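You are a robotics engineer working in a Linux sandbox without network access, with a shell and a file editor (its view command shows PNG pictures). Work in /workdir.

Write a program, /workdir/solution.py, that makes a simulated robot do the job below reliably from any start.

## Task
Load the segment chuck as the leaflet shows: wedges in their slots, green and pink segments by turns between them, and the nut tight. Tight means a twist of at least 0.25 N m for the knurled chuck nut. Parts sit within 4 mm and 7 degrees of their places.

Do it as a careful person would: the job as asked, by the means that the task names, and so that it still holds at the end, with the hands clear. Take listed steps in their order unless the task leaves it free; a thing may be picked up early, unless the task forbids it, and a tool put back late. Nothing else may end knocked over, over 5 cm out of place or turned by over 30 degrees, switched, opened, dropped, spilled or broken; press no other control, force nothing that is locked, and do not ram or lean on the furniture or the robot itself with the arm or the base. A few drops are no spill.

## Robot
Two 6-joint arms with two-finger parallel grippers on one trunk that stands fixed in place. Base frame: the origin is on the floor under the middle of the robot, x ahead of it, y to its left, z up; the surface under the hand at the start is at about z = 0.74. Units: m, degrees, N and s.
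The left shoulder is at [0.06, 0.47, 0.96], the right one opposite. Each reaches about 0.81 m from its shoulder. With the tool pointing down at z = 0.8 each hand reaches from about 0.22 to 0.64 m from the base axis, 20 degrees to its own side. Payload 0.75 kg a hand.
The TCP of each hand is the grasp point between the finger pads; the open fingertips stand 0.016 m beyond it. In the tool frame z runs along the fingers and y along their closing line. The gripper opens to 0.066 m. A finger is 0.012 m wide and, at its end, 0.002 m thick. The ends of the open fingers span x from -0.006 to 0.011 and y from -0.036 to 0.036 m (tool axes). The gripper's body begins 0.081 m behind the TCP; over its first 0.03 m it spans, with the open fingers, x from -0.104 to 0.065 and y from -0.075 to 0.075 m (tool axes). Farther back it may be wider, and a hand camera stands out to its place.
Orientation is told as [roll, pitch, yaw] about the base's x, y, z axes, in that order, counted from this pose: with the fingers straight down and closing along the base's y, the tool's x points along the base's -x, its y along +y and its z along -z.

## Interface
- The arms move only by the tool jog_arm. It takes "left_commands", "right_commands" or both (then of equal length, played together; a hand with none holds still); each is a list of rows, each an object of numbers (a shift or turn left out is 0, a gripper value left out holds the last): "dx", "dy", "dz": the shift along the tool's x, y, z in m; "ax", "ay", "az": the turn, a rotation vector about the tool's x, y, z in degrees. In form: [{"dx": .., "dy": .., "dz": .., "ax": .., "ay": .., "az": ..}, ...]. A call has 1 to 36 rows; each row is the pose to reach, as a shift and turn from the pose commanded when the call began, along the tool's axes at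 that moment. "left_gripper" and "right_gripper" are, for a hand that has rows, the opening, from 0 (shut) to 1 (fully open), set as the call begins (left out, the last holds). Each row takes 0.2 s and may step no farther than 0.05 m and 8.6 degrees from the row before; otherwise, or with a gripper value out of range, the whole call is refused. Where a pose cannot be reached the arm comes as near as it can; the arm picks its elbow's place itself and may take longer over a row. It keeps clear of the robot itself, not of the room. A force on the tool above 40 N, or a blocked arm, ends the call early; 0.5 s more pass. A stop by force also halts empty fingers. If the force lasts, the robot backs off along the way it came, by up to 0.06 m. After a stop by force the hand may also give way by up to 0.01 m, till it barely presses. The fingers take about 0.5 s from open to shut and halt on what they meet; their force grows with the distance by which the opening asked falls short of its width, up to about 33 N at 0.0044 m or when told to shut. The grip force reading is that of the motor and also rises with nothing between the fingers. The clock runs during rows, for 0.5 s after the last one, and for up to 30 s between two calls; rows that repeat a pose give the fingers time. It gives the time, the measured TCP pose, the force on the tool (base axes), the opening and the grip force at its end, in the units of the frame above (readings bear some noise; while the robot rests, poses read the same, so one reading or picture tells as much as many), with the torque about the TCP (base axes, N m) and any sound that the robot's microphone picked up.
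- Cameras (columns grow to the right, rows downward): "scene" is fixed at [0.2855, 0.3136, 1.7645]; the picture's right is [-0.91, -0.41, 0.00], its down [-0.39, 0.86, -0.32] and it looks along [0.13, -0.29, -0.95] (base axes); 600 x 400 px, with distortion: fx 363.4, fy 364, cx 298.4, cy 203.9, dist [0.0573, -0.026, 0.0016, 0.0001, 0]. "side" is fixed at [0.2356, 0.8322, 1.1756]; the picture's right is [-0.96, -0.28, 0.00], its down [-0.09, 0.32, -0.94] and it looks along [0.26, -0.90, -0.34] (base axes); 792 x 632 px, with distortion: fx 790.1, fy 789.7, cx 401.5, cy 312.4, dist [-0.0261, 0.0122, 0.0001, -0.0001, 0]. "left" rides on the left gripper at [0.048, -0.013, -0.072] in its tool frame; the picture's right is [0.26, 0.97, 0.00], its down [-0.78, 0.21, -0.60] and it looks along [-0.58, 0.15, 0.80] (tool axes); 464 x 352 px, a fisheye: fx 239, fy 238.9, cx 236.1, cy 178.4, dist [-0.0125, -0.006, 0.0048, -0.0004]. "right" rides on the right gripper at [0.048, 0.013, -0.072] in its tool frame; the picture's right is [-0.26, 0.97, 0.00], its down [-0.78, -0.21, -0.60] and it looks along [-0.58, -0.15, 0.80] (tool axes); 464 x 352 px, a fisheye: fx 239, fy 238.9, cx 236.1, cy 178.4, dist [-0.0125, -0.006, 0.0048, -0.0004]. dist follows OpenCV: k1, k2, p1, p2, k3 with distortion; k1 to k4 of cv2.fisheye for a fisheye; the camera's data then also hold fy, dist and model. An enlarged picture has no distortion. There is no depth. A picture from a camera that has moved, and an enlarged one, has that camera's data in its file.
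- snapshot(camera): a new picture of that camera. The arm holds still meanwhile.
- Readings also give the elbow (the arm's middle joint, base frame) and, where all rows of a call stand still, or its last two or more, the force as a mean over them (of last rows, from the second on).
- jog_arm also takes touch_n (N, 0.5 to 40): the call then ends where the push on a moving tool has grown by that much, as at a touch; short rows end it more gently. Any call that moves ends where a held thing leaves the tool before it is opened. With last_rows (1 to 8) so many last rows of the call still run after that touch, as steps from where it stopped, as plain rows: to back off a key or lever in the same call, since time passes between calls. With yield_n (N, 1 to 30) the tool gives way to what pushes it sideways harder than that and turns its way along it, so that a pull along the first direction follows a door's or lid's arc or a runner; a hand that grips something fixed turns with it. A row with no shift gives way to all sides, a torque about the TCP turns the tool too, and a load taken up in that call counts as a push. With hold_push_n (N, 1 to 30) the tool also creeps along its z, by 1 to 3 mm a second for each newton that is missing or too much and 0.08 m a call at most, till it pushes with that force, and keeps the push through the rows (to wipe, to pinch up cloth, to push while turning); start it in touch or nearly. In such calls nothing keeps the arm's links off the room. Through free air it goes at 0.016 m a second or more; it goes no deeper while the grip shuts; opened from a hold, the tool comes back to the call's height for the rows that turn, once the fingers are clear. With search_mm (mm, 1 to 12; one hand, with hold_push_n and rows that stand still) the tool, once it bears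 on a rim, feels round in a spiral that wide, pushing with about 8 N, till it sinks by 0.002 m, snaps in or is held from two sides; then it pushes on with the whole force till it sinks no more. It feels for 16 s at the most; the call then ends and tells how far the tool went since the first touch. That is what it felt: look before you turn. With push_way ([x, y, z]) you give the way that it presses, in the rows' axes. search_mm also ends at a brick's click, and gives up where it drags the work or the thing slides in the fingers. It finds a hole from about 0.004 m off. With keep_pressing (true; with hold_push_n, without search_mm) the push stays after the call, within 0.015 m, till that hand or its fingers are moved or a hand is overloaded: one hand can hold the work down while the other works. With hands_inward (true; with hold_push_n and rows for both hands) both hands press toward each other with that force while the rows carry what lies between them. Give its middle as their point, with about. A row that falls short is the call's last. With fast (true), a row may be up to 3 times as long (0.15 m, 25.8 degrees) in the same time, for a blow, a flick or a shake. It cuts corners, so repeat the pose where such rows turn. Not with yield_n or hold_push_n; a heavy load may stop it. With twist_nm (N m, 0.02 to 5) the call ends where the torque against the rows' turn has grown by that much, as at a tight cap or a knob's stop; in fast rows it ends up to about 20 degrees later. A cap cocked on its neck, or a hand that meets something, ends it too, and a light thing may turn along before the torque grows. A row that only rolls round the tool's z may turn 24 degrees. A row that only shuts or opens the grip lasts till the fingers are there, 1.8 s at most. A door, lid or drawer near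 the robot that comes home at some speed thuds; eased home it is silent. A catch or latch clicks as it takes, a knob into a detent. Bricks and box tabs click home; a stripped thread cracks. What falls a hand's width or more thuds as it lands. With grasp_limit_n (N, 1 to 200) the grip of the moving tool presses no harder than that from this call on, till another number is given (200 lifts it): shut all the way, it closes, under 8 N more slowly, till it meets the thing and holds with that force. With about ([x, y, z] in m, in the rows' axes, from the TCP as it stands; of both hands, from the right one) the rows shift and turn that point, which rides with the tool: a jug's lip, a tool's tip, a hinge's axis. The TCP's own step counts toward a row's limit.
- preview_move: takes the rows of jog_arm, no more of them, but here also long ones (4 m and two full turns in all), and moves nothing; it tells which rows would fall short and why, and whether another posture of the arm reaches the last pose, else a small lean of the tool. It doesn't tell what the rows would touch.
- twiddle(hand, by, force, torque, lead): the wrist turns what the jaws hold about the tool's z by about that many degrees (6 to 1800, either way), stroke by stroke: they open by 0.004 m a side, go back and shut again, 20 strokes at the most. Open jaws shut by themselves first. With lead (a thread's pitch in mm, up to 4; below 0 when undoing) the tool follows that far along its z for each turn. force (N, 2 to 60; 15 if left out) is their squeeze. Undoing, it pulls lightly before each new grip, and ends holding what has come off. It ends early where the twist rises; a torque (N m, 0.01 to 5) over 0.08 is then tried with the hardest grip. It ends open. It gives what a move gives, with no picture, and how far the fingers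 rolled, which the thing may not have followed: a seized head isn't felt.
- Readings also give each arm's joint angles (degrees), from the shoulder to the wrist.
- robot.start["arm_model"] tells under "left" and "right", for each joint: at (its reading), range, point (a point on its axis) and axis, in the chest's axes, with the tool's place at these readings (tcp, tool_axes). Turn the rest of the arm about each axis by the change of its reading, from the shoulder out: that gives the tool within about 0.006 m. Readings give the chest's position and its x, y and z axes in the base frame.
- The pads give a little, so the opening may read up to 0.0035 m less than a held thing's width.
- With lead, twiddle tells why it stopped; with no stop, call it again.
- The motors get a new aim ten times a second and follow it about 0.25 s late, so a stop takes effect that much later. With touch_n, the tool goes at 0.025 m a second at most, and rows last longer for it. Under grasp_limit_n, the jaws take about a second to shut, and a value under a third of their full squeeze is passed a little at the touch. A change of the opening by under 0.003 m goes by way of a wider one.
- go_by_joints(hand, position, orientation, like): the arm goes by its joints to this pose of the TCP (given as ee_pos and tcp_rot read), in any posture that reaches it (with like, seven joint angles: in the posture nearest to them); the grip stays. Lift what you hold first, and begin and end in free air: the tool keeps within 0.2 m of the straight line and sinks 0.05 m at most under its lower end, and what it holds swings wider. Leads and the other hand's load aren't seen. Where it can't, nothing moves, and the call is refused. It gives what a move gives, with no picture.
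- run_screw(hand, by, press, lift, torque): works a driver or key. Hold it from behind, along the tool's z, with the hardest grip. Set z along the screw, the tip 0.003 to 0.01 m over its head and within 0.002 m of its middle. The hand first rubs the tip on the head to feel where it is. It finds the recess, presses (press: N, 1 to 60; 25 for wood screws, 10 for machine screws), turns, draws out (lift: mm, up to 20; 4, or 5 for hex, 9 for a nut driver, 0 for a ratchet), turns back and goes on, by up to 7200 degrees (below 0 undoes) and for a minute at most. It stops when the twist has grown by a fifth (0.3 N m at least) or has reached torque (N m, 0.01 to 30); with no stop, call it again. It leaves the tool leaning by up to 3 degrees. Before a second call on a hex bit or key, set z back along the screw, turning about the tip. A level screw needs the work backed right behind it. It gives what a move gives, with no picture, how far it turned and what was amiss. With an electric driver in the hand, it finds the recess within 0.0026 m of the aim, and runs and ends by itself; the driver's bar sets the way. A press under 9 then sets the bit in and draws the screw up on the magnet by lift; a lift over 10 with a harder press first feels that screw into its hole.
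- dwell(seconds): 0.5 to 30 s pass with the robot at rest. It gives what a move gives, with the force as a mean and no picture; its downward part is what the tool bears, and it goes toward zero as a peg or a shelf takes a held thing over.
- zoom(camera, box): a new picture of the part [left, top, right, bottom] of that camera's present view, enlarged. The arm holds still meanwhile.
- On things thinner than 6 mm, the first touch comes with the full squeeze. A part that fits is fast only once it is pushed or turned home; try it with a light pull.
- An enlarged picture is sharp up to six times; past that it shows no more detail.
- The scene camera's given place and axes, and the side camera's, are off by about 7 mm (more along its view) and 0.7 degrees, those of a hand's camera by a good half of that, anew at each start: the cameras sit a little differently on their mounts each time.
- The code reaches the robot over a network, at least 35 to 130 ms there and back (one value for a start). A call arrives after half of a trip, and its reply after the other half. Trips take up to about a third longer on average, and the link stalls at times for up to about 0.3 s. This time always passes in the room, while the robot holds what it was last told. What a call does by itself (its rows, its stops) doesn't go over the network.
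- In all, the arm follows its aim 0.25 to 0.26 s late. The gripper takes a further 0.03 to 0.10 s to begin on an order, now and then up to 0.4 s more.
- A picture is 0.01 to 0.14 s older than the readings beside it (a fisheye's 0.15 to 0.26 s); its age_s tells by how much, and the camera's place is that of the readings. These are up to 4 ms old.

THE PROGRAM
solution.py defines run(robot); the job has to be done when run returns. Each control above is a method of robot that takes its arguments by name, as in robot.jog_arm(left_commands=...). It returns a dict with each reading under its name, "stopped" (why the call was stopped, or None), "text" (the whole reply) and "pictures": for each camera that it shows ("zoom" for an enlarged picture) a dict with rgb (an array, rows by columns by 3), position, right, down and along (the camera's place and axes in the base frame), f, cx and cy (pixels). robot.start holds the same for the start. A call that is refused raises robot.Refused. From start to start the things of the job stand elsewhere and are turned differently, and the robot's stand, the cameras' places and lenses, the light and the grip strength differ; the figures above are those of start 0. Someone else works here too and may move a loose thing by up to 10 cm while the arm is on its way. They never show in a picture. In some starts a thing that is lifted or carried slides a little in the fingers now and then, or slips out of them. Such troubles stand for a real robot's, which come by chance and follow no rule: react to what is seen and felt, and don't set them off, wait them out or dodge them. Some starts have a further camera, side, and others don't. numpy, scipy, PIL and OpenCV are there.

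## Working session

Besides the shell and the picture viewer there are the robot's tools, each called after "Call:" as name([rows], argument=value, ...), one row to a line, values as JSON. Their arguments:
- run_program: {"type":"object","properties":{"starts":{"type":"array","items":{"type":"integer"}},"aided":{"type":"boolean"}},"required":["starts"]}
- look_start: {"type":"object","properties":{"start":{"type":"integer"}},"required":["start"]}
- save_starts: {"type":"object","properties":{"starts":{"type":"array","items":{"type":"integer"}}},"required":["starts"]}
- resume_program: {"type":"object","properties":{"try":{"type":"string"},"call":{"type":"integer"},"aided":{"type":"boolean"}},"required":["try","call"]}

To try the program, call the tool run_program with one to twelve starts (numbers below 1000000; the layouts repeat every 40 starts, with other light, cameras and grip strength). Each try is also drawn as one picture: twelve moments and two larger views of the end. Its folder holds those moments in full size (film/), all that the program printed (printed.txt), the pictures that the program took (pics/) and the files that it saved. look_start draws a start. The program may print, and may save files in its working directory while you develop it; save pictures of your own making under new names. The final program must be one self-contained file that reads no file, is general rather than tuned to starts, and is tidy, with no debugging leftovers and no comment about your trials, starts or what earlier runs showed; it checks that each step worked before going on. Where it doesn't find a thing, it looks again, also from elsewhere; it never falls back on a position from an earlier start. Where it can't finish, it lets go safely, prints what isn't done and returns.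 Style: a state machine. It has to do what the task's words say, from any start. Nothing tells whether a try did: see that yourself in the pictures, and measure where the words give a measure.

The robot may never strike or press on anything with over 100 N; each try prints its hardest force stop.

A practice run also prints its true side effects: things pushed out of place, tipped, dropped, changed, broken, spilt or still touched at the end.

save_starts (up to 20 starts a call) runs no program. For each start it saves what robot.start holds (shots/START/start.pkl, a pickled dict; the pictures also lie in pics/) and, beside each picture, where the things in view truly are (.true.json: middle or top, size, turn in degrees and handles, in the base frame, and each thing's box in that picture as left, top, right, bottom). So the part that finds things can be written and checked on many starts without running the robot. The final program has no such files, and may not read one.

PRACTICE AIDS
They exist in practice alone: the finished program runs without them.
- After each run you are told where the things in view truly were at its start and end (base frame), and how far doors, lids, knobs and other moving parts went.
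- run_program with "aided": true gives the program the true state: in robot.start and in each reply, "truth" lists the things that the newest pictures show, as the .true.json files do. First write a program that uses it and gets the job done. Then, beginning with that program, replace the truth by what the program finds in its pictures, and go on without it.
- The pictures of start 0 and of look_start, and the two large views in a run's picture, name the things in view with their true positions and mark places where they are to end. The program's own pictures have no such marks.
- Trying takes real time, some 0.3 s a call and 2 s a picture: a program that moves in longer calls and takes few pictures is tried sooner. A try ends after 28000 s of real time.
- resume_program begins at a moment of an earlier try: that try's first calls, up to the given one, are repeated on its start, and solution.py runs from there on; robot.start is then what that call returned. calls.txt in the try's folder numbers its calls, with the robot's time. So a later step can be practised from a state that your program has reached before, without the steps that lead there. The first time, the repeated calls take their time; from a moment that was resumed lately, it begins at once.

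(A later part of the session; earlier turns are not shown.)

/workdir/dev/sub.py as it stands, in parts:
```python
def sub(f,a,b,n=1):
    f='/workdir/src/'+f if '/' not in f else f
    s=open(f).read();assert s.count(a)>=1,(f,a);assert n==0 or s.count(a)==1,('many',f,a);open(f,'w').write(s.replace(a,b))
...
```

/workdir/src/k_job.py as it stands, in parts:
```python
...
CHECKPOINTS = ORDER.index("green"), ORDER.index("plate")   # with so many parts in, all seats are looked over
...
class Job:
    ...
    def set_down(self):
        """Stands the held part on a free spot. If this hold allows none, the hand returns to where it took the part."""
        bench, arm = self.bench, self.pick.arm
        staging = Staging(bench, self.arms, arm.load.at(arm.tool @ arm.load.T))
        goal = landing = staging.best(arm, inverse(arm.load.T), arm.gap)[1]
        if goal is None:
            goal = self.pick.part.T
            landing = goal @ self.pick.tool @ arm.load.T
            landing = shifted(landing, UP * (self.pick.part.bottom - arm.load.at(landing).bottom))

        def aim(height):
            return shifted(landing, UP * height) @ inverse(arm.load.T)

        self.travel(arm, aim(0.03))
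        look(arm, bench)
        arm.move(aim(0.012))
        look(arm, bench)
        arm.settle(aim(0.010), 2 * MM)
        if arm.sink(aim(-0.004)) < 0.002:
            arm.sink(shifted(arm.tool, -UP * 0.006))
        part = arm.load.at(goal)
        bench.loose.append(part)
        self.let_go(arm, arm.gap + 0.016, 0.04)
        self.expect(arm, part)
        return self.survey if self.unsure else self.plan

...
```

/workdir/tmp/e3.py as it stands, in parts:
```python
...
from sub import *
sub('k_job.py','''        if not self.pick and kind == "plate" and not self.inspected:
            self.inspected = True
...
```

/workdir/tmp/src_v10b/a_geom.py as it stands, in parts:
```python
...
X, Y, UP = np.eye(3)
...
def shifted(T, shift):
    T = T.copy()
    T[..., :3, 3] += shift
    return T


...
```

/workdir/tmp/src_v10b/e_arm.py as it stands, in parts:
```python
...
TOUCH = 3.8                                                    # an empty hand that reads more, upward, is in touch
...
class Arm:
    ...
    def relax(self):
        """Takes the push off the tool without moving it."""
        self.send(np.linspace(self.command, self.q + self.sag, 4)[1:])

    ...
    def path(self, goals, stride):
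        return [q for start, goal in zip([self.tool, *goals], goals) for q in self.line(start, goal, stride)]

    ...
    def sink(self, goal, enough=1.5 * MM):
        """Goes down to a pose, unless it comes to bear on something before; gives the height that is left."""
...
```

```bash
cd /workdir && cat src/e_arm.py
```

```text
# ---------------------------------------------------------------- arms

class Trouble(Exception):
    """A step did not go as it should."""


OPEN = 0.066
PLAY = np.array([0.19, 0.64, 0.30, 0.05, 0.05, 0.18]) * DEG   # half the lead that friction takes up
PLAY_PER_REACH = np.array([0, 0.53, 0, 0, 0, 0]) * DEG         # for each metre beyond the first half
PLAY_PER_WEIGHT = np.array([0.03, 0.09, 0, 0, 0, 0]) * DEG     # for each newton that is carried
WEIGHT = {"wedge": 2.2, "green": 2.6, "pink": 2.6, "plate": 2.1, "collar": 0.1, "nut": 1.5}
TOUCH = 3.8                                                    # an empty hand that reads more, upward, is in touch
MOST_SAG = 2.5 * DEG
JOINT_MARGINS = (3, 2.5, 3, 3, 3, 5)                           # degrees that a plan keeps from each joint's ends
LEAST_TURN = np.array([0.04, 0.05, 0.05, 0, 0, 0.1]) * DEG     # a joint with less to do is left at rest
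SCATTER = 0.12 * DEG                                           # of where a joint comes to rest
STIFFNESS = np.array([80.0, 260.0, 220.0, 75.0, 140.0, 30.0])  # N m a radian
STEADY_ERRORS = np.r_[np.full(6, 2.2 * DEG), 12 * MM, 12 * MM, 2 * MM]
POSTURE_ERRORS = np.r_[np.full(3, 1.6 * MM), np.full(3, 0.5 * DEG)]
SLOW, FAST = 0.018, 0.04                                       # the longest steps of a row
EASE_IN, EASE_OUT = (0.2, 0.5, 0.8), (0.06, 0.12, 0.25, 0.45, 0.7)
STAND = (0.205, 0.85)                                          # x and z below which the robot's stand is in the way
HAND_CORNERS = np.array([(x, side * y, z) for side in (-1, 1) for x, y, z in
                         ((0, 35, 16), (25, 79, -75), (-25, 79, -75), (71, 30, -66), (-115, 28, -98))]) * MM
ROW_KEYS = ("dx", "dy", "dz", "ax", "ay", "az")


def eased(length):
    """Shares of a way, one a row, that would take so many rows at full speed."""
    for count in itertools.count(1):
        speeds = np.minimum(np.r_[EASE_IN, np.ones(count)][:count], np.r_[EASE_OUT, np.ones(count)][count - 1::-1])
        if speeds.sum() >= length:
            return np.cumsum(speeds) / speeds.sum()


class Arm:
    """One arm: it learns from its camera how far its readings are off, and leads each joint by its friction."""

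    def __init__(self, robot, side):
        self.robot, self.side = robot, side
        self.chain = Chain(robot.start["arm_model"][side], robot.start["chest position"])
        self.forget()
        self.trust = 0                   # how many looks in a row may fail before it is calibrated anew
        self.load = None                 # the held body, in the tool frame
        self.hold = None                 # its pose as it was gripped, or after it last slid
        self.glimpse = None              # its pose as the last picture alone showed it
        self.q = None
        self.read(robot.start)
        self.command = self.q
        self.sag = np.zeros(6)           # the command's lead at which friction bears nothing
        self.sag_doubt = np.full(6, DEG ** 2)
        self.way = np.zeros(6)           # how each joint was last driven
        self.parked = False
        self.shut = False
        self.mount, self.mount_support = None, -1.0
        self.fit_mount(View(robot.start["pictures"][side]))

    def read(self, reply):
        R = Rotation.from_euler("xyz", reply[self.side + "_tcp_rot"], degrees=True).as_matrix() * (-1, 1, -1)
        q = self.chain.solve(pose(reply[self.side + "_ee_pos"], R))[0]
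        if self.q is not None:
            keep = np.r_[np.ones(9), np.full(6, np.exp(-norm(q - self.q) / (50 * DEG)))]
            self.errors *= keep
            self.doubt *= np.outer(keep, keep)
            self.doubt[9:, 9:] += np.diag(POSTURE_ERRORS ** 2) * (1 - keep[-1] ** 2)
        self.q, self.gap, self.force = q, reply[self.side + "_finger_gap"], np.array(reply[self.side + "_force"])
        self.twist = -R[:, 2] @ reply[self.side + "_moment"]

    def carry(self, body, contact):
        """Takes a body as held; the fingers have brought its contact point midway between them."""
        T = inverse(self.tool) @ body.T
        self.load = body.at(shifted(T, -Y * apply(T, contact)[1]))
        self.hold, self.glimpse = self.load.T, None

    @property
    def weight(self):
        return WEIGHT[self.load.kind] if self.load else 0.0

    @property
    def play(self):
        reach = norm((self.tool[:3, 3] - self.chain.shoulder)[:2])
        return PLAY + PLAY_PER_REACH * (reach - 0.5) + PLAY_PER_WEIGHT * self.weight

    @property
    def bears(self):
        return self.force[2] > TOUCH - self.weight

    def true_pose(self, q):
        return shifted(nudged(self.chain.forward(q + self.errors[:6]), self.errors[9:]), self.errors[6:9])

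    @property
    def tool(self):
        return self.true_pose(self.q)

    @property
    def camera(self):
        return self.tool @ self.mount

    def solve(self, tools):
        """Joint readings at which the tool truly has these poses, and the stretch that is left."""
        q, slack = self.chain.solve(shifted(tools, -self.errors[6:9]) @ inverse(nudged(pose(), self.errors[9:])))
        return q - self.errors[:6], slack

    def strain(self, tools):
        """How near these poses are to the arm's limits or its stand: small is easy, infinite is beyond them."""
        q, slack = self.solve(tools)
        room = np.minimum(q - self.chain.limits[:, 0], self.chain.limits[:, 1] - q) / DEG
        room = np.minimum((room - JOINT_MARGINS).min(-1), q[..., 4] / DEG - 12)
        corners = tools[..., (0, 2), :3] @ HAND_CORNERS.T + (tools[..., (0, 2), 3] - STAND)[..., None]
        room = np.minimum(room, corners.max(-2).min(-1) / (2 * MM))
        return np.where((room > 0) & (slack > 4 * MM), 6 * np.exp(-abs(room) / 4) + 0.05 / abs(slack), np.inf)

    # -- what the camera teaches

    def forget(self):
        self.errors = np.zeros(15)       # joint offsets, shift of the base, step of the tool in this posture
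        self.doubt = np.diag(np.r_[STEADY_ERRORS, POSTURE_ERRORS] ** 2)

    def camera_slopes(self):
        R, p = self.mount[:3, :3], self.mount[:3, 3]
        to_camera = np.block([[R.T, R.T @ np.cross(np.eye(3), p).T], [np.zeros((3, 3)), R.T]])
        return to_camera @ np.c_[self.chain.jacobian(self.q + self.errors[:6]),
                                 np.r_[self.tool[:3, :3].T, np.zeros((3, 3))], np.eye(6)]

    def camera_spread(self):
        slopes = self.camera_slopes()
        return np.linalg.cholesky(slopes @ self.doubt @ slopes.T)

    def learn(self, fit):
        slopes = self.camera_slopes()
        before = slopes @ self.doubt @ slopes.T
        gain = self.doubt @ slopes.T @ np.linalg.inv(before)
        self.doubt -= gain @ (before - fit.covariance) @ gain.T
        self.doubt[9:, 9:] += np.diag((0.4 * POSTURE_ERRORS) ** 2)
        for _ in range(2):
            self.errors += gain @ difference(self.camera, fit.camera)

    def fit_mount(self, view):
        fit = find_mount(view, inverse(self.chain.forward(self.q)) @ view.told, self.gap)
        if fit.support.min() > self.mount_support:
            self.mount, self.mount_support = fit.camera, fit.support.min()

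    def picture(self):
        view = View(self.robot.snapshot(camera=self.side)["pictures"][self.side])
        if self.mount_support < 0.85 and not self.load:
            self.fit_mount(view)
        view.riders = finger_bodies(inverse(self.mount), self.gap)
        return view

    # -- moving

    def send(self, commands, gap=None):
        """Runs the motors through these joint angles; a gap is set as they start."""
        fingers = {} if gap is None else {self.side + "_gripper": float(np.clip(gap / OPEN, 0, 1))}
        self.shut = self.shut if gap is None else gap == 0
        while len(commands):
            start = self.chain.forward(self.command)
            steps = [np.zeros(6)]
            while len(commands) and len(steps) <= 36 and norm(steps[-1][3:]) < 140 * DEG:
                jump = difference(start, self.chain.forward(commands[0])) - steps[-1]
                share = 1 / max(1, np.ceil(norm(jump[:3]) / 0.049), np.ceil(norm(jump[3:]) / (8.4 * DEG)))
                self.command = self.command + (commands[0] - self.command) * share
                steps.append(difference(start, self.chain.forward(self.command)).round(9))
                commands = commands[1:] if share == 1 else commands
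            rows = [dict(zip(ROW_KEYS, map(float, np.r_[step[:3], step[3:] / DEG]))) for step in steps[1:]]
            reply = self.robot.jog_arm(**{self.side + "_commands": rows}, **fingers)
            self.read(reply)
            fingers = {}
            if reply["stopped"] or "out of reach" in reply["text"]:
                self.forget_command()
            if reply["stopped"]:
                raise Trouble(f"the {self.side} arm {reply['stopped']}")

    def forget_command(self):
        """For when the robot has set the motors' aim by itself."""
        self.command, self.way = self.q + self.sag, np.zeros(6)
        self.sag_doubt[:] = DEG ** 2

    def follow(self, path, gap=None, lead=0):
        """Moves the joints through these readings, each led by its friction in the way that it turns."""
        commands, last, play = [], self.q, self.play
        self.way = np.zeros(6)
        for q in path:
            turns = abs(q - last) > LEAST_TURN
            self.way = np.where(turns, np.sign(q - last), self.way)
            last = np.where(turns, q, last)
            commands.append(np.clip(q + self.sag + play * self.way + lead, *self.chain.limits.T))
        self.sag_doubt += (0.04 * DEG) ** 2 + (0.03 * norm(path[-1] - self.q)) ** 2
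        self.parked = False
        self.send(commands, gap)

    def hang_free(self):
        """Learns the sag from where the joints came to rest, with nothing but friction holding them back."""
        lead, play = self.command - self.q, self.play
        gain = abs(self.way) * self.sag_doubt / (self.sag_doubt + SCATTER ** 2)
        self.sag += gain * (lead - play * self.way - self.sag)
        self.sag = np.clip(self.sag, lead - play - 2 * SCATTER, lead + play + 2 * SCATTER)
        self.sag_doubt *= 1 - gain
        astray = np.where(abs(self.sag) > MOST_SAG, self.sag, 0)
        self.command, self.sag = self.command - astray, self.sag - astray

    def relax(self):
        """Takes the push off the tool without moving it."""
        self.send(np.linspace(self.command, self.q + self.sag, 4)[1:])

    def within_reach(self, T):
        """The pose, drawn toward the shoulder as far as it is too distant."""
        inward = unit((self.chain.shoulder - T[:3, 3]) * (1, 1, 0))
        for _ in range(4):
            T = shifted(T, inward * max(0, 4 * MM - self.solve(T)[1]))
        return T

    def line(self, start, goal, stride):
        """Joint readings along a straight line, easing in and out."""
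        a, b = (self.solve(self.within_reach(T))[0] for T in (start, goal))
        samples = [self.true_pose(q) for q in np.linspace(a, b, 7)]
        turn = sum(norm(difference(A, B)[3:]) for A, B in zip(samples, samples[1:]))
        way = goal[:3, 3] - start[:3, 3]
        poses = [pose(start[:3, 3] + way * share, self.true_pose(a + (b - a) * share)[:3, :3])
                 for share in eased(max(norm(way) / stride, turn / (7 * DEG)))]
        return [self.solve(self.within_reach(T))[0] for T in poses]

    def path(self, goals, stride):
        return [q for start, goal in zip([self.tool, *goals], goals) for q in self.line(start, goal, stride)]

    def move(self, *goals, stride=SLOW, gap=None):
        """Goes through free air by way of these poses."""
        self.follow(self.path(goals, stride), gap)
        self.hang_free()

    def miss(self, goal, point=(0, 0, 0)):
        """How far the tool's point is from its goal; heights count by half and a degree counts as a millimetre."""
        shift = (apply(goal, point) - apply(self.tool, point)) * (1, 1, 0.5)
        return max(norm(shift), norm(difference(self.tool, goal)[3:]) / DEG * MM)

    def settle(self, goal, tolerance, point=(0, 0, 0), tries=2):
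        for _ in range(tries):
            if self.miss(goal, point) > tolerance:
                self.move(goal)

    def sink(self, goal, enough=1.5 * MM):
        """Goes down to a pose, unless it comes to bear on something before; gives the height that is left."""
        aim = goal
        for _ in range(3):
            self.follow(self.path([aim], SLOW))
            left = (self.tool - goal)[2, 3]
            if self.bears:
                break
            self.hang_free()
            if left < enough:
                break
            aim = shifted(goal, -UP * left / 2)
        return left

    def grip(self, gap):
        self.send([self.command], gap)
        self.sag_doubt += (0.5 * DEG) ** 2

    def roll(self, angle, step, twist=None):
        """Turns the last joint alone; tells whether the given twist has stopped it."""
        rows = [{"az": float(angle * share / DEG)} for share in eased(abs(angle) / step)]
        reply = self.robot.jog_arm(**{self.side + "_commands": rows}, **({"twist_nm": twist} if twist else {}))
        self.read(reply)
        self.command = self.command + np.eye(6)[5] * angle
        if reply["stopped"]:
            self.forget_command()
            if "torque grew" not in reply["stopped"]:
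                raise Trouble(f"the {self.side} arm {reply['stopped']}")
        return bool(reply["stopped"])
```

```bash
cd /workdir && cat > tmp/e4.py <<'EOF'
import sys;sys.path.insert(0,'dev')
from sub import *
sub('k_job.py','''            arm.sink(shifted(arm.tool, -UP * 0.006))
''','''            arm.sink(shifted(arm.tool, -UP * 0.006))
        if arm.force[2] > 2 * TOUCH:
            arm.relax()
''')
EOF
python3 tmp/e4.py; awk 'length>120' src/*.py; rm -rf tmp/src_v11; cp -r src tmp/src_v11
cat dev/lim.py; python3 dev/build.py lim
```

```text
LIMIT=2200
2445 lines
```

Call:
run_program(starts=[348,349,350,351,352,353,354,355,356,357,358,359], aided=true)

```text
start 348: the program ran to its end; ended at 926 s after 586 calls; force stops 0; side effects: none; picture: runs/039_start348/film.png
truly, at the start (base frame, m): chuck body middle [0.443, -0.014, 0.787], turned 93.0 degrees; brass wedge middle [0.499, -0.19, 0.755], turned -37.0 degrees; coarse grinding segment middle [0.51, 0.171, 0.782], turned 25.0 degrees; brass wedge middle [0.492, -0.264, 0.755], turned -32.0 degrees; fine grinding segment middle [0.355, 0.154, 0.782], turned 159.0 degrees; brass wedge middle [0.596, -0.356, 0.755], turned 18.0 degrees; coarse grinding segment middle [0.533, 0.279, 0.782], turned -158.0 degrees; brass wedge middle [0.42, -0.203, 0.755], turned 112.0 degrees; fine grinding segment middle [0.421, 0.297, 0.782], turned 157.0 degrees; brass wedge middle [0.287, -0.235, 0.755], turned 10.0 degrees; coarse grinding segment middle [0.539, 0.409, 0.782], turned 177.0 degrees; brass wedge middle [0.476, -0.326, 0.755], turned 21.0 degrees; fine grinding segment middle [0.455, 0.393, 0.782], turned -154.0 degrees; clamp plate middle [0.299, 0.318, 0.753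], turned 167.0 degrees; thrust collar middle [0.262, -0.176, 0.744], turned 27.0 degrees; knurled chuck nut middle [0.328, -0.34, 0.749], turned 53.0 degrees
truly, at the end (base frame, m): chuck body middle [0.356, -0.02, 0.787], turned 93.0 degrees; brass wedge middle [0.353, 0.044, 0.771], turned 94.0 degrees; coarse grinding segment middle [0.433, -0.016, 0.798], turned 3.0 degrees; brass wedge middle [0.413, -0.049, 0.771], turned -27.0 degrees; fine grinding segment middle [0.398, -0.084, 0.798], turned -57.0 degrees; brass wedge middle [0.41, 0.016, 0.771], turned 34.0 degrees; coarse grinding segment middle [0.322, -0.089, 0.798], turned -117.0 degrees; brass wedge middle [0.303, -0.055, 0.771], turned -145.0 degrees; fine grinding segment middle [0.391, 0.049, 0.798], turned 64.0 degrees; brass wedge middle [0.36, -0.084, 0.771], turned -87.0 degrees; coarse grinding segment middle [0.314, 0.044, 0.798], turned 123.0 degrees; brass wedge middle [0.299, 0.009, 0.771], turned 153.0 degrees; fine grinding segment middle [0.279, -0.025, 0.798], turned -177.0 degrees; clamp plate middle [0.357, -0.02, 0.799], turned -86.0 degrees; thrust collar middle [0.356, -0.019, 0.816], turned -114.0 degrees; knurled chuck nut middle [0.356, -0.02, 0.83], turned -101.0 degrees
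Trouble: the right arm stopped in row 10 (right hand): the held thing left the tool; the c; Done: the nut is tight at 0.42 N m.; END gpgpgp [1.2 2. ] ok;

start 349: the program ran to its end; ended at 1005 s after 623 calls; force stops 0; side effects: none; picture: runs/039_start349/film.png
truly, at the start (base frame, m): chuck body middle [0.487, -0.066, 0.787], turned -13.0 degrees; brass wedge middle [0.534, -0.245, 0.755], turned -12.0 degrees; coarse grinding segment middle [0.563, 0.146, 0.782], turned 150.0 degrees; brass wedge middle [0.644, -0.235, 0.755], turned -64.0 degrees; fine grinding segment middle [0.409, 0.134, 0.782], turned 167.0 degrees; brass wedge middle [0.623, -0.336, 0.755], turned 21.0 degrees; coarse grinding segment middle [0.555, 0.248, 0.782], turned -145.0 degrees; brass wedge middle [0.42, -0.255, 0.755], turned -35.0 degrees; fine grinding segment middle [0.479, 0.261, 0.782], turned -4.0 degrees; brass wedge middle [0.467, -0.321, 0.755], turned -7.0 degrees; coarse grinding segment middle [0.595, 0.371, 0.782], turned 172.0 degrees; brass wedge middle [0.309, -0.256, 0.755], turned -131.0 degrees; fine grinding segment middle [0.515, 0.402, 0.782], turned 172.0 degrees; clamp plate middle [0.354, 0.262, 0.753], turned 2.0 degrees; thrust collar middle [0.307, -0.083, 0.744], turned -166.0 degrees; knurled chuck nut middle [0.324, -0.337, 0.749], turned 50.0 degrees
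truly, at the end (base frame, m): chuck body middle [0.347, -0.023, 0.787], turned -11.0 degrees; brass wedge middle [0.411, -0.034, 0.771], turned -11.0 degrees; coarse grinding segment middle [0.289, 0.027, 0.798], turned 141.0 degrees; brass wedge middle [0.389, 0.026, 0.771], turned 50.0 degrees; fine grinding segment middle [0.274, -0.049, 0.798], turned -161.0 degrees; brass wedge middle [0.326, 0.038, 0.771], turned 109.0 degrees; coarse grinding segment middle [0.333, -0.099, 0.798], turned -101.0 degrees; brass wedge middle [0.369, -0.083, 0.771], turned -72.0 degrees; fine grinding segment middle [0.406, -0.073, 0.798], turned -40.0 degrees; brass wedge middle [0.284, -0.011, 0.771], turned 170.0 degrees; coarse grinding segment middle [0.42, 0.004, 0.798], turned 19.0 degrees; brass wedge middle [0.306, -0.071, 0.771], turned -130.0 degrees; fine grinding segment middle [0.361, 0.053, 0.798], turned 79.0 degrees; clamp plate middle [0.347, -0.023, 0.799], turned 40.0 degrees; thrust collar middle [0.347, -0.023, 0.816], turned -178.0 degrees; knurled chuck nut middle [0.347, -0.023, 0.83], turned -36.0 degrees
Done: the nut is tight at 0.48 N m.; END gpgpgp [1.8 2. ] ok;

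start 350: the program ran to its end; ended at 1006 s after 632 calls; force stops 0; side effects: none; picture: runs/039_start350/film.png
truly, at the start (base frame, m): chuck body middle [0.525, 0.027, 0.787], turned -99.0 degrees; brass wedge middle [0.594, -0.168, 0.755], turned -17.0 degrees; coarse grinding segment middle [0.623, 0.213, 0.782], turned 176.0 degrees; brass wedge middle [0.559, -0.28, 0.755], turned -26.0 degrees; fine grinding segment middle [0.498, 0.195, 0.782], turned 149.0 degrees; brass wedge middle [0.625, -0.38, 0.755], turned 15.0 degrees; coarse grinding segment middle [0.596, 0.306, 0.782], turned -179.0 degrees; brass wedge middle [0.34, -0.137, 0.755], turned 3.0 degrees; fine grinding segment middle [0.46, 0.297, 0.782], turned 178.0 degrees; brass wedge middle [0.421, -0.246, 0.755], turned -21.0 degrees; coarse grinding segment middle [0.651, 0.36, 0.782], turned -17.0 degrees; brass wedge middle [0.412, -0.361, 0.755], turned -158.0 degrees; fine grinding segment middle [0.519, 0.281, 0.782], turned -156.0 degrees; clamp plate middle [0.356, 0.262, 0.753], turned -162.0 degrees; thrust collar middle [0.36, 0.024, 0.744], turned -109.0 degrees; knurled chuck nut middle [0.328, -0.335, 0.749], turned 104.0 degrees
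truly, at the end (base frame, m): chuck body middle [0.362, -0.008, 0.787], turned -102.0 degrees; brass wedge middle [0.375, 0.055, 0.771], turned 78.0 degrees; coarse grinding segment middle [0.286, 0.007, 0.798], turned 168.0 degrees; brass wedge middle [0.409, -0.051, 0.771], turned -43.0 degrees; fine grinding segment middle [0.338, 0.066, 0.798], turned 108.0 degrees; brass wedge middle [0.423, 0.012, 0.771], turned 17.0 degrees; coarse grinding segment middle [0.415, 0.049, 0.798], turned 46.0 degrees; brass wedge middle [0.314, 0.035, 0.771], turned 138.0 degrees; fine grinding segment middle [0.437, -0.026, 0.798], turned -12.0 degrees; brass wedge middle [0.301, -0.028, 0.771], turned -162.0 degrees; coarse grinding segment middle [0.385, -0.082, 0.798], turned -73.0 degrees; brass wedge middle [0.348, -0.07, 0.771], turned -102.0 degrees; fine grinding segment middle [0.31, -0.066, 0.798], turned -132.0 degrees; clamp plate middle [0.361, -0.008, 0.799], turned -90.0 degrees; thrust collar middle [0.361, -0.008, 0.816], turned -80.0 degrees; knurled chuck nut middle [0.362, -0.008, 0.83], turned 10.0 degrees
Done: the nut is tight at 0.40 N m.; END gpgpgp [2.1 2. ] ok;

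start 351: the program ran to its end; ended at 905 s after 568 calls; force stops 0; side effects: none; picture: runs/039_start351/film.png
truly, at the start (base frame, m): chuck body middle [0.458, -0.003, 0.787], turned 104.0 degrees; brass wedge middle [0.665, -0.189, 0.755], turned 9.0 degrees; coarse grinding segment middle [0.625, 0.225, 0.782], turned 169.0 degrees; brass wedge middle [0.632, -0.248, 0.755], turned 26.0 degrees; fine grinding segment middle [0.414, 0.171, 0.782], turned 163.0 degrees; brass wedge middle [0.638, -0.315, 0.755], turned 1.0 degrees; coarse grinding segment middle [0.544, 0.203, 0.782], turned 134.0 degrees; brass wedge middle [0.492, -0.202, 0.755], turned -10.0 degrees; fine grinding segment middle [0.514, 0.3, 0.782], turned -176.0 degrees; brass wedge middle [0.498, -0.28, 0.755], turned 53.0 degrees; coarse grinding segment middle [0.591, 0.384, 0.782], turned 170.0 degrees; brass wedge middle [0.599, -0.37, 0.755], turned -29.0 degrees; fine grinding segment middle [0.481, 0.407, 0.782], turned 174.0 degrees; clamp plate middle [0.363, 0.372, 0.753], turned -97.0 degrees; thrust collar middle [0.366, -0.176, 0.744], turned 32.0 degrees; knurled chuck nut middle [0.418, -0.262, 0.749], turned 146.0 degrees
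truly, at the end (base frame, m): chuck body middle [0.394, -0.039, 0.787], turned 102.0 degrees; brass wedge middle [0.381, 0.024, 0.771], turned 101.0 degrees; coarse grinding segment middle [0.447, -0.096, 0.798], turned -48.0 degrees; brass wedge middle [0.442, 0.004, 0.771], turned 42.0 degrees; fine grinding segment middle [0.371, -0.112, 0.798], turned -108.0 degrees; brass wedge middle [0.455, -0.059, 0.771], turned -18.0 degrees; coarse grinding segment middle [0.418, 0.034, 0.798], turned 72.0 degrees; brass wedge middle [0.333, -0.019, 0.771], turned 161.0 degrees; fine grinding segment middle [0.343, 0.019, 0.798], turned 131.0 degrees; brass wedge middle [0.407, -0.1, 0.771], turned -78.0 degrees; coarse grinding segment middle [0.319, -0.056, 0.798], turned -169.0 degrees; brass wedge middle [0.346, -0.082, 0.771], turned -138.0 degrees; fine grinding segment middle [0.47, -0.024, 0.798], turned 12.0 degrees; clamp plate middle [0.394, -0.039, 0.799], turned -57.0 degrees; thrust collar middle [0.394, -0.039, 0.816], turned -4.0 degrees; knurled chuck nut middle [0.394, -0.039, 0.83], turned -121.0 degrees
Trouble: the chuck does not show as it should.; Done: the nut is tight at 0.43 N m.; END pgpgpg [1.6 1. ] ok;

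start 352: the program ran to its end; ended at 908 s after 544 calls; force stops 0; side effects: none; picture: runs/039_start352/film.png
truly, at the start (base frame, m): chuck body middle [0.419, -0.045, 0.787], turned 116.0 degrees; brass wedge middle [0.517, -0.227, 0.755], turned -4.0 degrees; coarse grinding segment middle [0.506, 0.154, 0.782], turned 175.0 degrees; brass wedge middle [0.541, -0.279, 0.755], turned -10.0 degrees; fine grinding segment middle [0.341, 0.157, 0.782], turned 107.0 degrees; brass wedge middle [0.575, -0.333, 0.755], turned 18.0 degrees; coarse grinding segment middle [0.59, 0.226, 0.782], turned 175.0 degrees; brass wedge middle [0.347, -0.233, 0.755], turned -99.0 degrees; fine grinding segment middle [0.426, 0.229, 0.782], turned 171.0 degrees; brass wedge middle [0.426, -0.278, 0.755], turned 86.0 degrees; coarse grinding segment middle [0.502, 0.398, 0.782], turned -177.0 degrees; brass wedge middle [0.383, -0.443, 0.755], turned -8.0 degrees; fine grinding segment middle [0.493, 0.296, 0.782], turned 155.0 degrees; clamp plate middle [0.393, 0.372, 0.753], turned -2.0 degrees; thrust collar middle [0.601, -0.467, 0.744], turned 67.0 degrees; knurled chuck nut middle [0.322, -0.363, 0.749], turned 63.0 degrees
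truly, at the end (base frame, m): chuck body middle [0.356, -0.01, 0.787], turned 119.0 degrees; brass wedge middle [0.42, -0.011, 0.771], turned -1.0 degrees; coarse grinding segment middle [0.291, 0.03, 0.798], turned 149.0 degrees; brass wedge middle [0.326, 0.047, 0.771], turned 119.0 degrees; fine grinding segment middle [0.359, 0.068, 0.798], turned 89.0 degrees; brass wedge middle [0.39, 0.045, 0.771], turned 59.0 degrees; coarse grinding segment middle [0.356, -0.087, 0.798], turned -91.0 degrees; brass wedge middle [0.387, -0.064, 0.771], turned -61.0 degrees; fine grinding segment middle [0.423, -0.049, 0.798], turned -31.0 degrees; brass wedge middle [0.324, -0.064, 0.771], turned -120.0 degrees; coarse grinding segment middle [0.424, 0.027, 0.798], turned 29.0 degrees; brass wedge middle [0.292, -0.008, 0.771], turned 179.0 degrees; fine grinding segment middle [0.289, -0.048, 0.798], turned -151.0 degrees; clamp plate middle [0.356, -0.01, 0.799], turned 74.0 degrees; thrust collar middle [0.356, -0.01, 0.816], turned 115.0 degrees; knurled chuck nut middle [0.356, -0.01, 0.83], turned 110.0 degrees
Trouble: the collar does not show as it should.; Done: the nut is tight at 0.48 N m.; END gpgpgp [2. 1.] ok;

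start 353: the program ran to its end; ended at 947 s after 609 calls; force stops 0; side effects: none; picture: runs/039_start353/film.png
truly, at the start (base frame, m): chuck body middle [0.465, 0.015, 0.787], turned 169.0 degrees; brass wedge middle [0.546, -0.172, 0.755], turned -1.0 degrees; coarse grinding segment middle [0.473, 0.203, 0.782], turned 165.0 degrees; brass wedge middle [0.482, -0.162, 0.755], turned -81.0 degrees; fine grinding segment middle [0.36, 0.206, 0.782], turned 177.0 degrees; brass wedge middle [0.549, -0.331, 0.755], turned -32.0 degrees; coarse grinding segment middle [0.573, 0.191, 0.782], turned 115.0 degrees; brass wedge middle [0.381, -0.144, 0.755], turned 7.0 degrees; fine grinding segment middle [0.48, 0.302, 0.782], turned -163.0 degrees; brass wedge middle [0.445, -0.254, 0.755], turned -2.0 degrees; coarse grinding segment middle [0.594, 0.367, 0.782], turned 169.0 degrees; brass wedge middle [0.401, -0.367, 0.755], turned 2.0 degrees; fine grinding segment middle [0.447, 0.388, 0.782], turned -165.0 degrees; clamp plate middle [0.32, 0.419, 0.753], turned -38.0 degrees; thrust collar middle [0.311, 0.004, 0.744], turned 106.0 degrees; knurled chuck nut middle [0.279, -0.227, 0.749], turned 82.0 degrees
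truly, at the end (base frame, m): chuck body middle [0.361, -0.011, 0.787], turned 163.0 degrees; brass wedge middle [0.408, 0.033, 0.771], turned 43.0 degrees; coarse grinding segment middle [0.34, -0.086, 0.798], turned -106.0 degrees; brass wedge middle [0.315, -0.056, 0.771], turned -136.0 degrees; fine grinding segment middle [0.287, -0.03, 0.798], turned -167.0 degrees; brass wedge middle [0.423, -0.029, 0.771], turned -16.0 degrees; coarse grinding segment middle [0.437, 0.007, 0.798], turned 14.0 degrees; brass wedge middle [0.3, 0.007, 0.771], turned 163.0 degrees; fine grinding segment middle [0.415, -0.066, 0.798], turned -46.0 degrees; brass wedge middle [0.345, 0.051, 0.771], turned 104.0 degrees; coarse grinding segment middle [0.308, 0.046, 0.798], turned 134.0 degrees; brass wedge middle [0.376, -0.072, 0.771], turned -76.0 degrees; fine grinding segment middle [0.382, 0.062, 0.798], turned 73.0 degrees; clamp plate middle [0.362, -0.011, 0.799], turned 86.0 degrees; thrust collar middle [0.362, -0.012, 0.816], turned 6.0 degrees; knurled chuck nut middle [0.361, -0.011, 0.83], turned 93.0 degrees
Trouble: the wedge does not show as it should.; Done: the nut is tight at 0.39 N m.; END pgpgpg [2.2 1. ] ok;

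start 354: the program ran to its end; ended at 966 s after 613 calls; force stops 0; side effects: none; picture: runs/039_start354/film.png
truly, at the start (base frame, m): chuck body middle [0.524, -0.155, 0.787], turned -126.0 degrees; brass wedge middle [0.62, -0.348, 0.755], turned 16.0 degrees; coarse grinding segment middle [0.567, 0.046, 0.782], turned 175.0 degrees; brass wedge middle [0.669, -0.43, 0.755], turned 16.0 degrees; fine grinding segment middle [0.501, 0.033, 0.782], turned 179.0 degrees; brass wedge middle [0.624, -0.498, 0.755], turned -6.0 degrees; coarse grinding segment middle [0.638, 0.114, 0.782], turned 135.0 degrees; brass wedge middle [0.54, -0.327, 0.755], turned 3.0 degrees; fine grinding segment middle [0.429, 0.039, 0.782], turned -37.0 degrees; brass wedge middle [0.388, -0.35, 0.755], turned -5.0 degrees; coarse grinding segment middle [0.735, 0.203, 0.782], turned 110.0 degrees; brass wedge middle [0.444, -0.524, 0.755], turned 129.0 degrees; fine grinding segment middle [0.549, 0.277, 0.782], turned 175.0 degrees; clamp plate middle [0.397, 0.175, 0.753], turned -11.0 degrees; thrust collar middle [0.373, -0.475, 0.744], turned -122.0 degrees; knurled chuck nut middle [0.519, -0.42, 0.749], turned 61.0 degrees
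truly, at the end (base frame, m): chuck body middle [0.373, -0.033, 0.787], turned -130.0 degrees; brass wedge middle [0.415, 0.016, 0.771], turned 50.0 degrees; coarse grinding segment middle [0.301, -0.061, 0.798], turned -160.0 degrees; brass wedge middle [0.437, -0.045, 0.771], turned -10.0 degrees; fine grinding segment middle [0.361, -0.11, 0.798], turned -99.0 degrees; brass wedge middle [0.351, 0.027, 0.771], turned 111.0 degrees; coarse grinding segment middle [0.386, 0.043, 0.798], turned 80.0 degrees; brass wedge middle [0.31, -0.022, 0.771], turned 171.0 degrees; fine grinding segment middle [0.446, -0.007, 0.798], turned 20.0 degrees; brass wedge middle [0.396, -0.092, 0.771], turned -69.0 degrees; coarse grinding segment middle [0.433, -0.083, 0.798], turned -40.0 degrees; brass wedge middle [0.333, -0.083, 0.771], turned -129.0 degrees; fine grinding segment middle [0.314, 0.016, 0.798], turned 141.0 degrees; clamp plate middle [0.374, -0.033, 0.799], turned -72.0 degrees; thrust collar middle [0.373, -0.034, 0.816], turned 73.0 degrees; knurled chuck nut middle [0.373, -0.033, 0.83], turned -153.0 degrees
Done: the nut is tight at 0.39 N m.; END pgpgpg [1.7 1. ] ok;

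start 355: the program ran to its end; ended at 874 s after 552 calls; force stops 0; side effects: none; picture: runs/039_start355/film.png
truly, at the start (base frame, m): chuck body middle [0.368, -0.127, 0.787], turned 82.0 degrees; brass wedge middle [0.532, -0.168, 0.755], turned 20.0 degrees; coarse grinding segment middle [0.552, -0.017, 0.782], turned 169.0 degrees; brass wedge middle [0.5, -0.365, 0.755], turned -38.0 degrees; fine grinding segment middle [0.44, 0.083, 0.782], turned -12.0 degrees; brass wedge middle [0.502, -0.462, 0.755], turned -5.0 degrees; coarse grinding segment middle [0.523, 0.122, 0.782], turned -156.0 degrees; brass wedge middle [0.348, -0.292, 0.755], turned 26.0 degrees; fine grinding segment middle [0.414, 0.175, 0.782], turned 149.0 degrees; brass wedge middle [0.405, -0.394, 0.755], turned -21.0 degrees; coarse grinding segment middle [0.513, 0.22, 0.782], turned -153.0 degrees; brass wedge middle [0.388, -0.467, 0.755], turned -1.0 degrees; fine grinding segment middle [0.423, 0.296, 0.782], turned 116.0 degrees; clamp plate middle [0.279, 0.135, 0.753], turned 8.0 degrees; thrust collar middle [0.546, -0.226, 0.744], turned 126.0 degrees; knurled chuck nut middle [0.417, -0.279, 0.749], turned -170.0 degrees
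truly, at the end (base frame, m): chuck body middle [0.336, -0.05, 0.787], turned 84.0 degrees; brass wedge middle [0.343, 0.014, 0.771], turned 85.0 degrees; coarse grinding segment middle [0.367, -0.121, 0.798], turned -66.0 degrees; brass wedge middle [0.394, -0.024, 0.771], turned 24.0 degrees; fine grinding segment middle [0.412, -0.059, 0.798], turned -5.0 degrees; brass wedge middle [0.284, -0.012, 0.771], turned 145.0 degrees; coarse grinding segment middle [0.26, -0.043, 0.798], turned 174.0 degrees; brass wedge middle [0.278, -0.076, 0.771], turned -156.0 degrees; fine grinding segment middle [0.292, -0.113, 0.798], turned -126.0 degrees; brass wedge middle [0.33, -0.114, 0.771], turned -95.0 degrees; coarse grinding segment middle [0.382, 0.013, 0.798], turned 55.0 degrees; brass wedge middle [0.387, -0.088, 0.771], turned -36.0 degrees; fine grinding segment middle [0.305, 0.02, 0.798], turned 114.0 degrees; clamp plate middle [0.336, -0.05, 0.799], turned 96.0 degrees; thrust collar middle [0.336, -0.05, 0.816], turned 138.0 degrees; knurled chuck nut middle [0.336, -0.05, 0.83], turned 9.0 degrees
Done: the nut is tight at 0.44 N m.; END pgpgpg [1.6 1. ] ok;

start 356: the program ran to its end; ended at 1131 s after 728 calls; force stops 0; side effects: none; picture: runs/039_start356/film.png
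truly, at the start (base frame, m): chuck body middle [0.557, 0.041, 0.787], turned -180.0 degrees; brass wedge middle [0.621, -0.124, 0.755], turned -22.0 degrees; coarse grinding segment middle [0.61, 0.199, 0.782], turned 146.0 degrees; brass wedge middle [0.602, -0.228, 0.755], turned 22.0 degrees; fine grinding segment middle [0.524, 0.194, 0.782], turned -171.0 degrees; brass wedge middle [0.595, -0.342, 0.755], turned -12.0 degrees; coarse grinding segment middle [0.586, 0.313, 0.782], turned 178.0 degrees; brass wedge middle [0.492, -0.131, 0.755], turned -145.0 degrees; fine grinding segment middle [0.511, 0.294, 0.782], turned 84.0 degrees; brass wedge middle [0.404, -0.121, 0.755], turned -10.0 degrees; coarse grinding segment middle [0.614, 0.404, 0.782], turned -156.0 degrees; brass wedge middle [0.508, -0.323, 0.755], turned 24.0 degrees; fine grinding segment middle [0.495, 0.384, 0.782], turned 2.0 degrees; clamp plate middle [0.389, 0.433, 0.753], turned -164.0 degrees; thrust collar middle [0.388, 0.138, 0.744], turned -70.0 degrees; knurled chuck nut middle [0.403, -0.202, 0.749], turned 76.0 degrees
truly, at the end (base frame, m): chuck body middle [0.378, -0.012, 0.787], turned 178.0 degrees; brass wedge middle [0.412, 0.043, 0.771], turned 58.0 degrees; coarse grinding segment middle [0.444, -0.053, 0.798], turned -32.0 degrees; brass wedge middle [0.348, 0.045, 0.771], turned 119.0 degrees; fine grinding segment middle [0.313, 0.029, 0.798], turned 148.0 degrees; brass wedge middle [0.409, -0.068, 0.771], turned -62.0 degrees; coarse grinding segment middle [0.311, -0.05, 0.798], turned -152.0 degrees; brass wedge middle [0.345, -0.067, 0.771], turned -121.0 degrees; fine grinding segment middle [0.447, 0.024, 0.798], turned 28.0 degrees; brass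 wedge middle [0.442, -0.014, 0.771], turned -4.0 degrees; coarse grinding segment middle [0.381, 0.065, 0.798], turned 88.0 degrees; brass wedge middle [0.315, -0.01, 0.771], turned 178.0 degrees; fine grinding segment middle [0.376, -0.088, 0.798], turned -91.0 degrees; clamp plate middle [0.377, -0.012, 0.799], turned -100.0 degrees; thrust collar middle [0.378, -0.012, 0.816], turned -32.0 degrees; knurled chuck nut middle [0.378, -0.012, 0.83], turned -159.0 degrees
t hand): the held thing left the tool; the c; Trouble: the right arm stopped in row 16 (right hand): the held thing left the tool; the c; Done: the nut is tight at 0.43 N m.; END gpgpgp [2.2 2. ] ok;

start 357: the program ran to its end; ended at 1222 s after 737 calls; force stops 0; side effects: none; picture: runs/039_start357/film.png
truly, at the start (base frame, m): chuck body middle [0.463, -0.072, 0.787], turned -102.0 degrees; brass wedge middle [0.532, -0.229, 0.755], turned 2.0 degrees; coarse grinding segment middle [0.553, 0.106, 0.782], turned -145.0 degrees; brass wedge middle [0.585, -0.317, 0.755], turned 15.0 degrees; fine grinding segment middle [0.478, 0.118, 0.782], turned 16.0 degrees; brass wedge middle [0.559, -0.405, 0.755], turned 34.0 degrees; coarse grinding segment middle [0.592, 0.218, 0.782], turned -76.0 degrees; brass wedge middle [0.461, -0.258, 0.755], turned 16.0 degrees; fine grinding segment middle [0.499, 0.229, 0.782], turned 179.0 degrees; brass wedge middle [0.476, -0.316, 0.755], turned -5.0 degrees; coarse grinding segment middle [0.593, 0.317, 0.782], turned -142.0 degrees; brass wedge middle [0.403, -0.422, 0.755], turned -43.0 degrees; fine grinding segment middle [0.498, 0.367, 0.782], turned -155.0 degrees; clamp plate middle [0.335, 0.167, 0.753], turned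 -72.0 degrees; thrust collar middle [0.675, -0.496, 0.744], turned -122.0 degrees; knurled chuck nut middle [0.3, -0.272, 0.749], turned 58.0 degrees
truly, at the end (base frame, m): chuck body middle [0.356, -0.02, 0.787], turned -101.0 degrees; brass wedge middle [0.416, 0.002, 0.771], turned 19.0 degrees; coarse grinding segment middle [0.306, -0.079, 0.798], turned -131.0 degrees; brass wedge middle [0.368, 0.044, 0.771], turned 79.0 degrees; fine grinding segment middle [0.383, -0.092, 0.798], turned -71.0 degrees; brass wedge middle [0.307, 0.023, 0.771], turned 139.0 degrees; coarse grinding segment middle [0.432, -0.034, 0.798], turned -11.0 degrees; brass wedge middle [0.296, -0.041, 0.771], turned -160.0 degrees; fine grinding segment middle [0.28, -0.006, 0.798], turned 170.0 degrees; brass wedge middle [0.405, -0.061, 0.771], turned -40.0 degrees; coarse grinding segment middle [0.331, 0.053, 0.798], turned 109.0 degrees; brass wedge middle [0.344, -0.082, 0.771], turned -100.0 degrees; fine grinding segment middle [0.406, 0.038, 0.798], turned 49.0 degrees; clamp plate middle [0.356, -0.02, 0.799], turned -16.0 degrees; thrust collar middle [0.356, -0.019, 0.816], turned -76.0 degrees; knurled chuck nut middle [0.356, -0.02, 0.83], turned -156.0 degrees
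le: the left arm stopped in row 9 (left hand): the held thing left the tool; the comm; Trouble: the fingers did not get round the green.; Done: the nut is tight at 0.45 N m.; END pgpgpg [2.2 1. ] ok;

start 358: the program ran to its end; ended at 1040 s after 670 calls; force stops 0; side effects: none; picture: runs/039_start358/film.png
truly, at the start (base frame, m): chuck body middle [0.475, -0.051, 0.787], turned -94.0 degrees; brass wedge middle [0.624, -0.238, 0.755], turned 5.0 degrees; coarse grinding segment middle [0.513, 0.148, 0.782], turned -9.0 degrees; brass wedge middle [0.52, -0.292, 0.755], turned -72.0 degrees; fine grinding segment middle [0.455, 0.11, 0.782], turned -179.0 degrees; brass wedge middle [0.536, -0.398, 0.755], turned -3.0 degrees; coarse grinding segment middle [0.585, 0.242, 0.782], turned -68.0 degrees; brass wedge middle [0.399, -0.201, 0.755], turned -4.0 degrees; fine grinding segment middle [0.46, 0.238, 0.782], turned 147.0 degrees; brass wedge middle [0.326, -0.213, 0.755], turned 19.0 degrees; coarse grinding segment middle [0.695, 0.231, 0.782], turned -89.0 degrees; brass wedge middle [0.464, -0.43, 0.755], turned -1.0 degrees; fine grinding segment middle [0.471, 0.39, 0.782], turned 166.0 degrees; clamp plate middle [0.348, 0.192, 0.753], turned -12.0 degrees; thrust collar middle [0.629, -0.387, 0.744], turned 102.0 degrees; knurled chuck nut middle [0.445, -0.37, 0.749], turned 148.0 degrees
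truly, at the end (base frame, m): chuck body middle [0.354, -0.009, 0.787], turned -86.0 degrees; brass wedge middle [0.408, 0.026, 0.771], turned 34.0 degrees; coarse grinding segment middle [0.431, -0.004, 0.798], turned 4.0 degrees; brass wedge middle [0.412, -0.037, 0.771], turned -26.0 degrees; fine grinding segment middle [0.398, -0.072, 0.798], turned -56.0 degrees; brass wedge middle [0.302, -0.045, 0.771], turned -146.0 degrees; coarse grinding segment middle [0.32, -0.079, 0.798], turned -116.0 degrees; brass wedge middle [0.35, 0.055, 0.771], turned 94.0 degrees; fine grinding segment middle [0.388, 0.059, 0.798], turned 63.0 degrees; brass wedge middle [0.358, -0.073, 0.771], turned -86.0 degrees; coarse grinding segment middle [0.311, 0.055, 0.798], turned 123.0 degrees; brass wedge middle [0.297, 0.02, 0.771], turned 153.0 degrees; fine grinding segment middle [0.277, -0.015, 0.798], turned -177.0 degrees; clamp plate middle [0.354, -0.009, 0.799], turned 80.0 degrees; thrust collar middle [0.353, -0.009, 0.816], turned 149.0 degrees; knurled chuck nut middle [0.354, -0.009, 0.83], turned -9.0 degrees
Done: the nut is tight at 0.35 N m.; END pgpgpg [1.7 1. ] ok;

start 359: the program ran to its end; ended at 1001 s after 603 calls; force stops 0; side effects: none; picture: runs/039_start359/film.png
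truly, at the start (base frame, m): chuck body middle [0.583, -0.011, 0.787], turned -3.0 degrees; brass wedge middle [0.669, -0.191, 0.755], turned -37.0 degrees; coarse grinding segment middle [0.577, 0.179, 0.782], turned -163.0 degrees; brass wedge middle [0.609, -0.275, 0.755], turned -1.0 degrees; fine grinding segment middle [0.46, 0.163, 0.782], turned -30.0 degrees; brass wedge middle [0.577, -0.351, 0.755], turned 40.0 degrees; coarse grinding segment middle [0.576, 0.306, 0.782], turned 165.0 degrees; brass wedge middle [0.539, -0.155, 0.755], turned -6.0 degrees; fine grinding segment middle [0.452, 0.292, 0.782], turned -164.0 degrees; brass wedge middle [0.419, -0.215, 0.755], turned -62.0 degrees; coarse grinding segment middle [0.665, 0.38, 0.782], turned -165.0 degrees; brass wedge middle [0.524, -0.267, 0.755], turned 6.0 degrees; fine grinding segment middle [0.626, 0.266, 0.782], turned 179.0 degrees; clamp plate middle [0.387, 0.017, 0.753], turned -93.0 degrees; thrust collar middle [0.416, -0.463, 0.744], turned -140.0 degrees; knurled chuck nut middle [0.403, -0.321, 0.749], turned 38.0 degrees
truly, at the end (base frame, m): chuck body middle [0.387, -0.037, 0.787], turned -5.0 degrees; brass wedge middle [0.423, 0.015, 0.771], turned 55.0 degrees; coarse grinding segment middle [0.316, -0.07, 0.798], turned -155.0 degrees; brass wedge middle [0.45, -0.044, 0.771], turned -5.0 degrees; fine grinding segment middle [0.457, -0.006, 0.798], turned 25.0 degrees; brass wedge middle [0.35, -0.089, 0.771], turned -125.0 degrees; coarse grinding segment middle [0.393, 0.039, 0.798], turned 85.0 degrees; brass wedge middle [0.36, 0.02, 0.771], turned 114.0 degrees; fine grinding segment middle [0.324, 0.007, 0.798], turned 144.0 degrees; brass wedge middle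 [0.413, -0.095, 0.771], turned -65.0 degrees; coarse grinding segment middle [0.45, -0.082, 0.798], turned -35.0 degrees; brass wedge middle [0.323, -0.031, 0.771], turned 175.0 degrees; fine grinding segment middle [0.38, -0.114, 0.798], turned -96.0 degrees; clamp plate middle [0.386, -0.038, 0.799], turned -93.0 degrees; thrust collar middle [0.386, -0.038, 0.816], turned -85.0 degrees; knurled chuck nut middle [0.387, -0.037, 0.83], turned 150.0 degrees
Done: the nut is tight at 0.43 N m.; END pgpgpg [1.8 1. ] ok;
```

```bash
cd /workdir; for d in runs/039_*; do echo "${d: -3}: takes $(grep -c '== take' $d/out.txt) homeFalse $(grep -c 'home False' $d/out.txt) exc $(grep -c EXC $d/out.txt) flips $(grep 'truth in' $d/out.txt | tail -1 | grep -o 't1[78][0-9]' | wc -l) | $(grep -n Trouble $d/out.txt | sed 's/Trouble: the //; s/stopped in row.*held thing left.*/slip/' | cut -c1-50 | tr '\n' ';')"; done; for s in 351 352 353; do n=$(grep -n Trouble runs/039_start$s/out.txt | head -1 | cut -d: -f1); echo "-- $s"; sed -n "$((n-6)),$((n+14))p" runs/039_start$s/out.txt | grep -v "^    mv\|truth in" | cut -c1-170; done
```

```text
348: takes 18 homeFalse 0 exc 0 flips 0 | 206:right arm slip;
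349: takes 18 homeFalse 0 exc 0 flips 0 | 
350: takes 17 homeFalse 0 exc 0 flips 0 | 
351: takes 18 homeFalse 0 exc 0 flips 0 | 309:chuck does not show as it should.;
352: takes 18 homeFalse 0 exc 0 flips 0 | 456:collar does not show as it should.;
353: takes 19 homeFalse 0 exc 0 flips 0 | 66:wedge does not show as it should.;
354: takes 20 homeFalse 0 exc 0 flips 0 | 
355: takes 16 homeFalse 0 exc 0 flips 0 | 
356: takes 22 homeFalse 0 exc 0 flips 0 | 178:right arm slip;250:right arm slip;
357: takes 21 homeFalse 0 exc 0 flips 0 | 388:left arm slip;422:fingers did not get round the green.;
358: takes 18 homeFalse 0 exc 0 flips 0 | 
359: takes 20 homeFalse 1 exc 0 flips 0 | 
-- 351
== seat t=448.6 c285 
  look 68 c287 l load 0.84 [ 0.6 -0.4  1.  -0.2 -0.8  0.6] NOFIT 0.1s
Trouble: the chuck does not show as it should.
== recover t=454.9 c287 
== set_down t=458.0 c289 
  look 69 c291 l load 0.82 [-0.   0.1 -0.2  0.   0.2 -0.2] cam [-1.2  1.1 -0.5 -0.2 -0.2 -0.1] ch0.72/33 we0.79/30 0.1s
  look 70 c293 l load 0.82 [-0.   0.  -0.  -0.   0.1 -0. ] cam [ 0.4 -0.4 -0.5 -0.1  0.   0.2] ch0.75/48 we0.82/34 0.1s
  look 71 c297 l  cam [-0.7 -2.   1.8  0.4  0.2 -0.4] gr0.88/109 0.1s
== survey t=468.1 c297 
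  found 7 [] missing {} hints [] unsure True lost False chuck [0.391, -0.036] edge 0.293 1.0s
== search t=474.2 c307 
-- 352
== take t=671.4 c415 ('right', 'collar', array([ 0.6 , -0.45]), ('collar', 0), 'lean', 8, 'w', np.float64(0.03), 'cost', np.float64(2.5))
  look 102 c419 r  cam [-0.5  1.2 -1.3  0.1 -0.1 -0.1] co0.92/123 0.1s
  look 103 c421 r  NOFIT 0.1s
Trouble: the collar does not show as it should.
== recover t=690.6 c421 
== survey t=695.9 c425 
  found 2 [] missing {} hints [] unsure False lost False chuck [0.356, -0.002] edge 0.198 0.2s
== search t=702.1 c435 
  seated ('plate', 0) [ 0.2 -0.1  0.5  0.2  0.2 75. ]
== plan t=702.1 c435 
== take t=702.1 c435 ('right', 'collar', array([ 0.54, -0.41]), ('collar', 0), 'lean', 0, 'w', np.float64(0.03), 'cost', np.float64(2.3))
  look 104 c438 r  cam [-0.2  0.7 -0.2  0.3 -0.2 -0.1] nu0.94/33 co0.89/125 0.1s
  look 105 c440 r  cam [-0.1 -0.4  0.3  0.   0.   0. ] co0.77/124 0.1s
-- 353
== plan t=108.4 c69 
== take t=108.4 c69 ('right', 'wedge', array([ 0.4 , -0.37]), ('slot', 3), 'lean', 0, 'w', np.float64(0.022), 'cost', np.float64(2.7))
  look 12 c71 r  cam [-1.4  0.8 -0.4  0.1  0.2  0.3] we0.83/97 we0.97/75 we0.87/66 co0.86/75 0.2s
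  look 13 c73 r  NOFIT 0.1s
Trouble: the wedge does not show as it should.
== recover t=120.2 c73 
== survey t=125.2 c77 
  found 15 [] missing {} hints [] unsure False lost False chuck [0.36, -0.013] edge 0.196 1.8s
== search t=129.8 c87 
== plan t=129.8 c87 
== take t=129.8 c87 ('right', 'wedge', array([ 0.34, -0.37]), ('slot', 5), 'lean', 0, 'w', np.float64(0.022), 'cost', np.float64(2.2))
  look 14 c89 r  cam [-1.   0.3 -0.8  0.1  0.3 -0.2] we0.80/97 we0.94/114 we0.81/71 co0.95/129 0.2s
  look 15 c91 r  cam [ 0.  -1.7  0.4 -0.4 -0.2 -0.1] we0.77/103 we0.95/120 co0.92/74 0.1s
```

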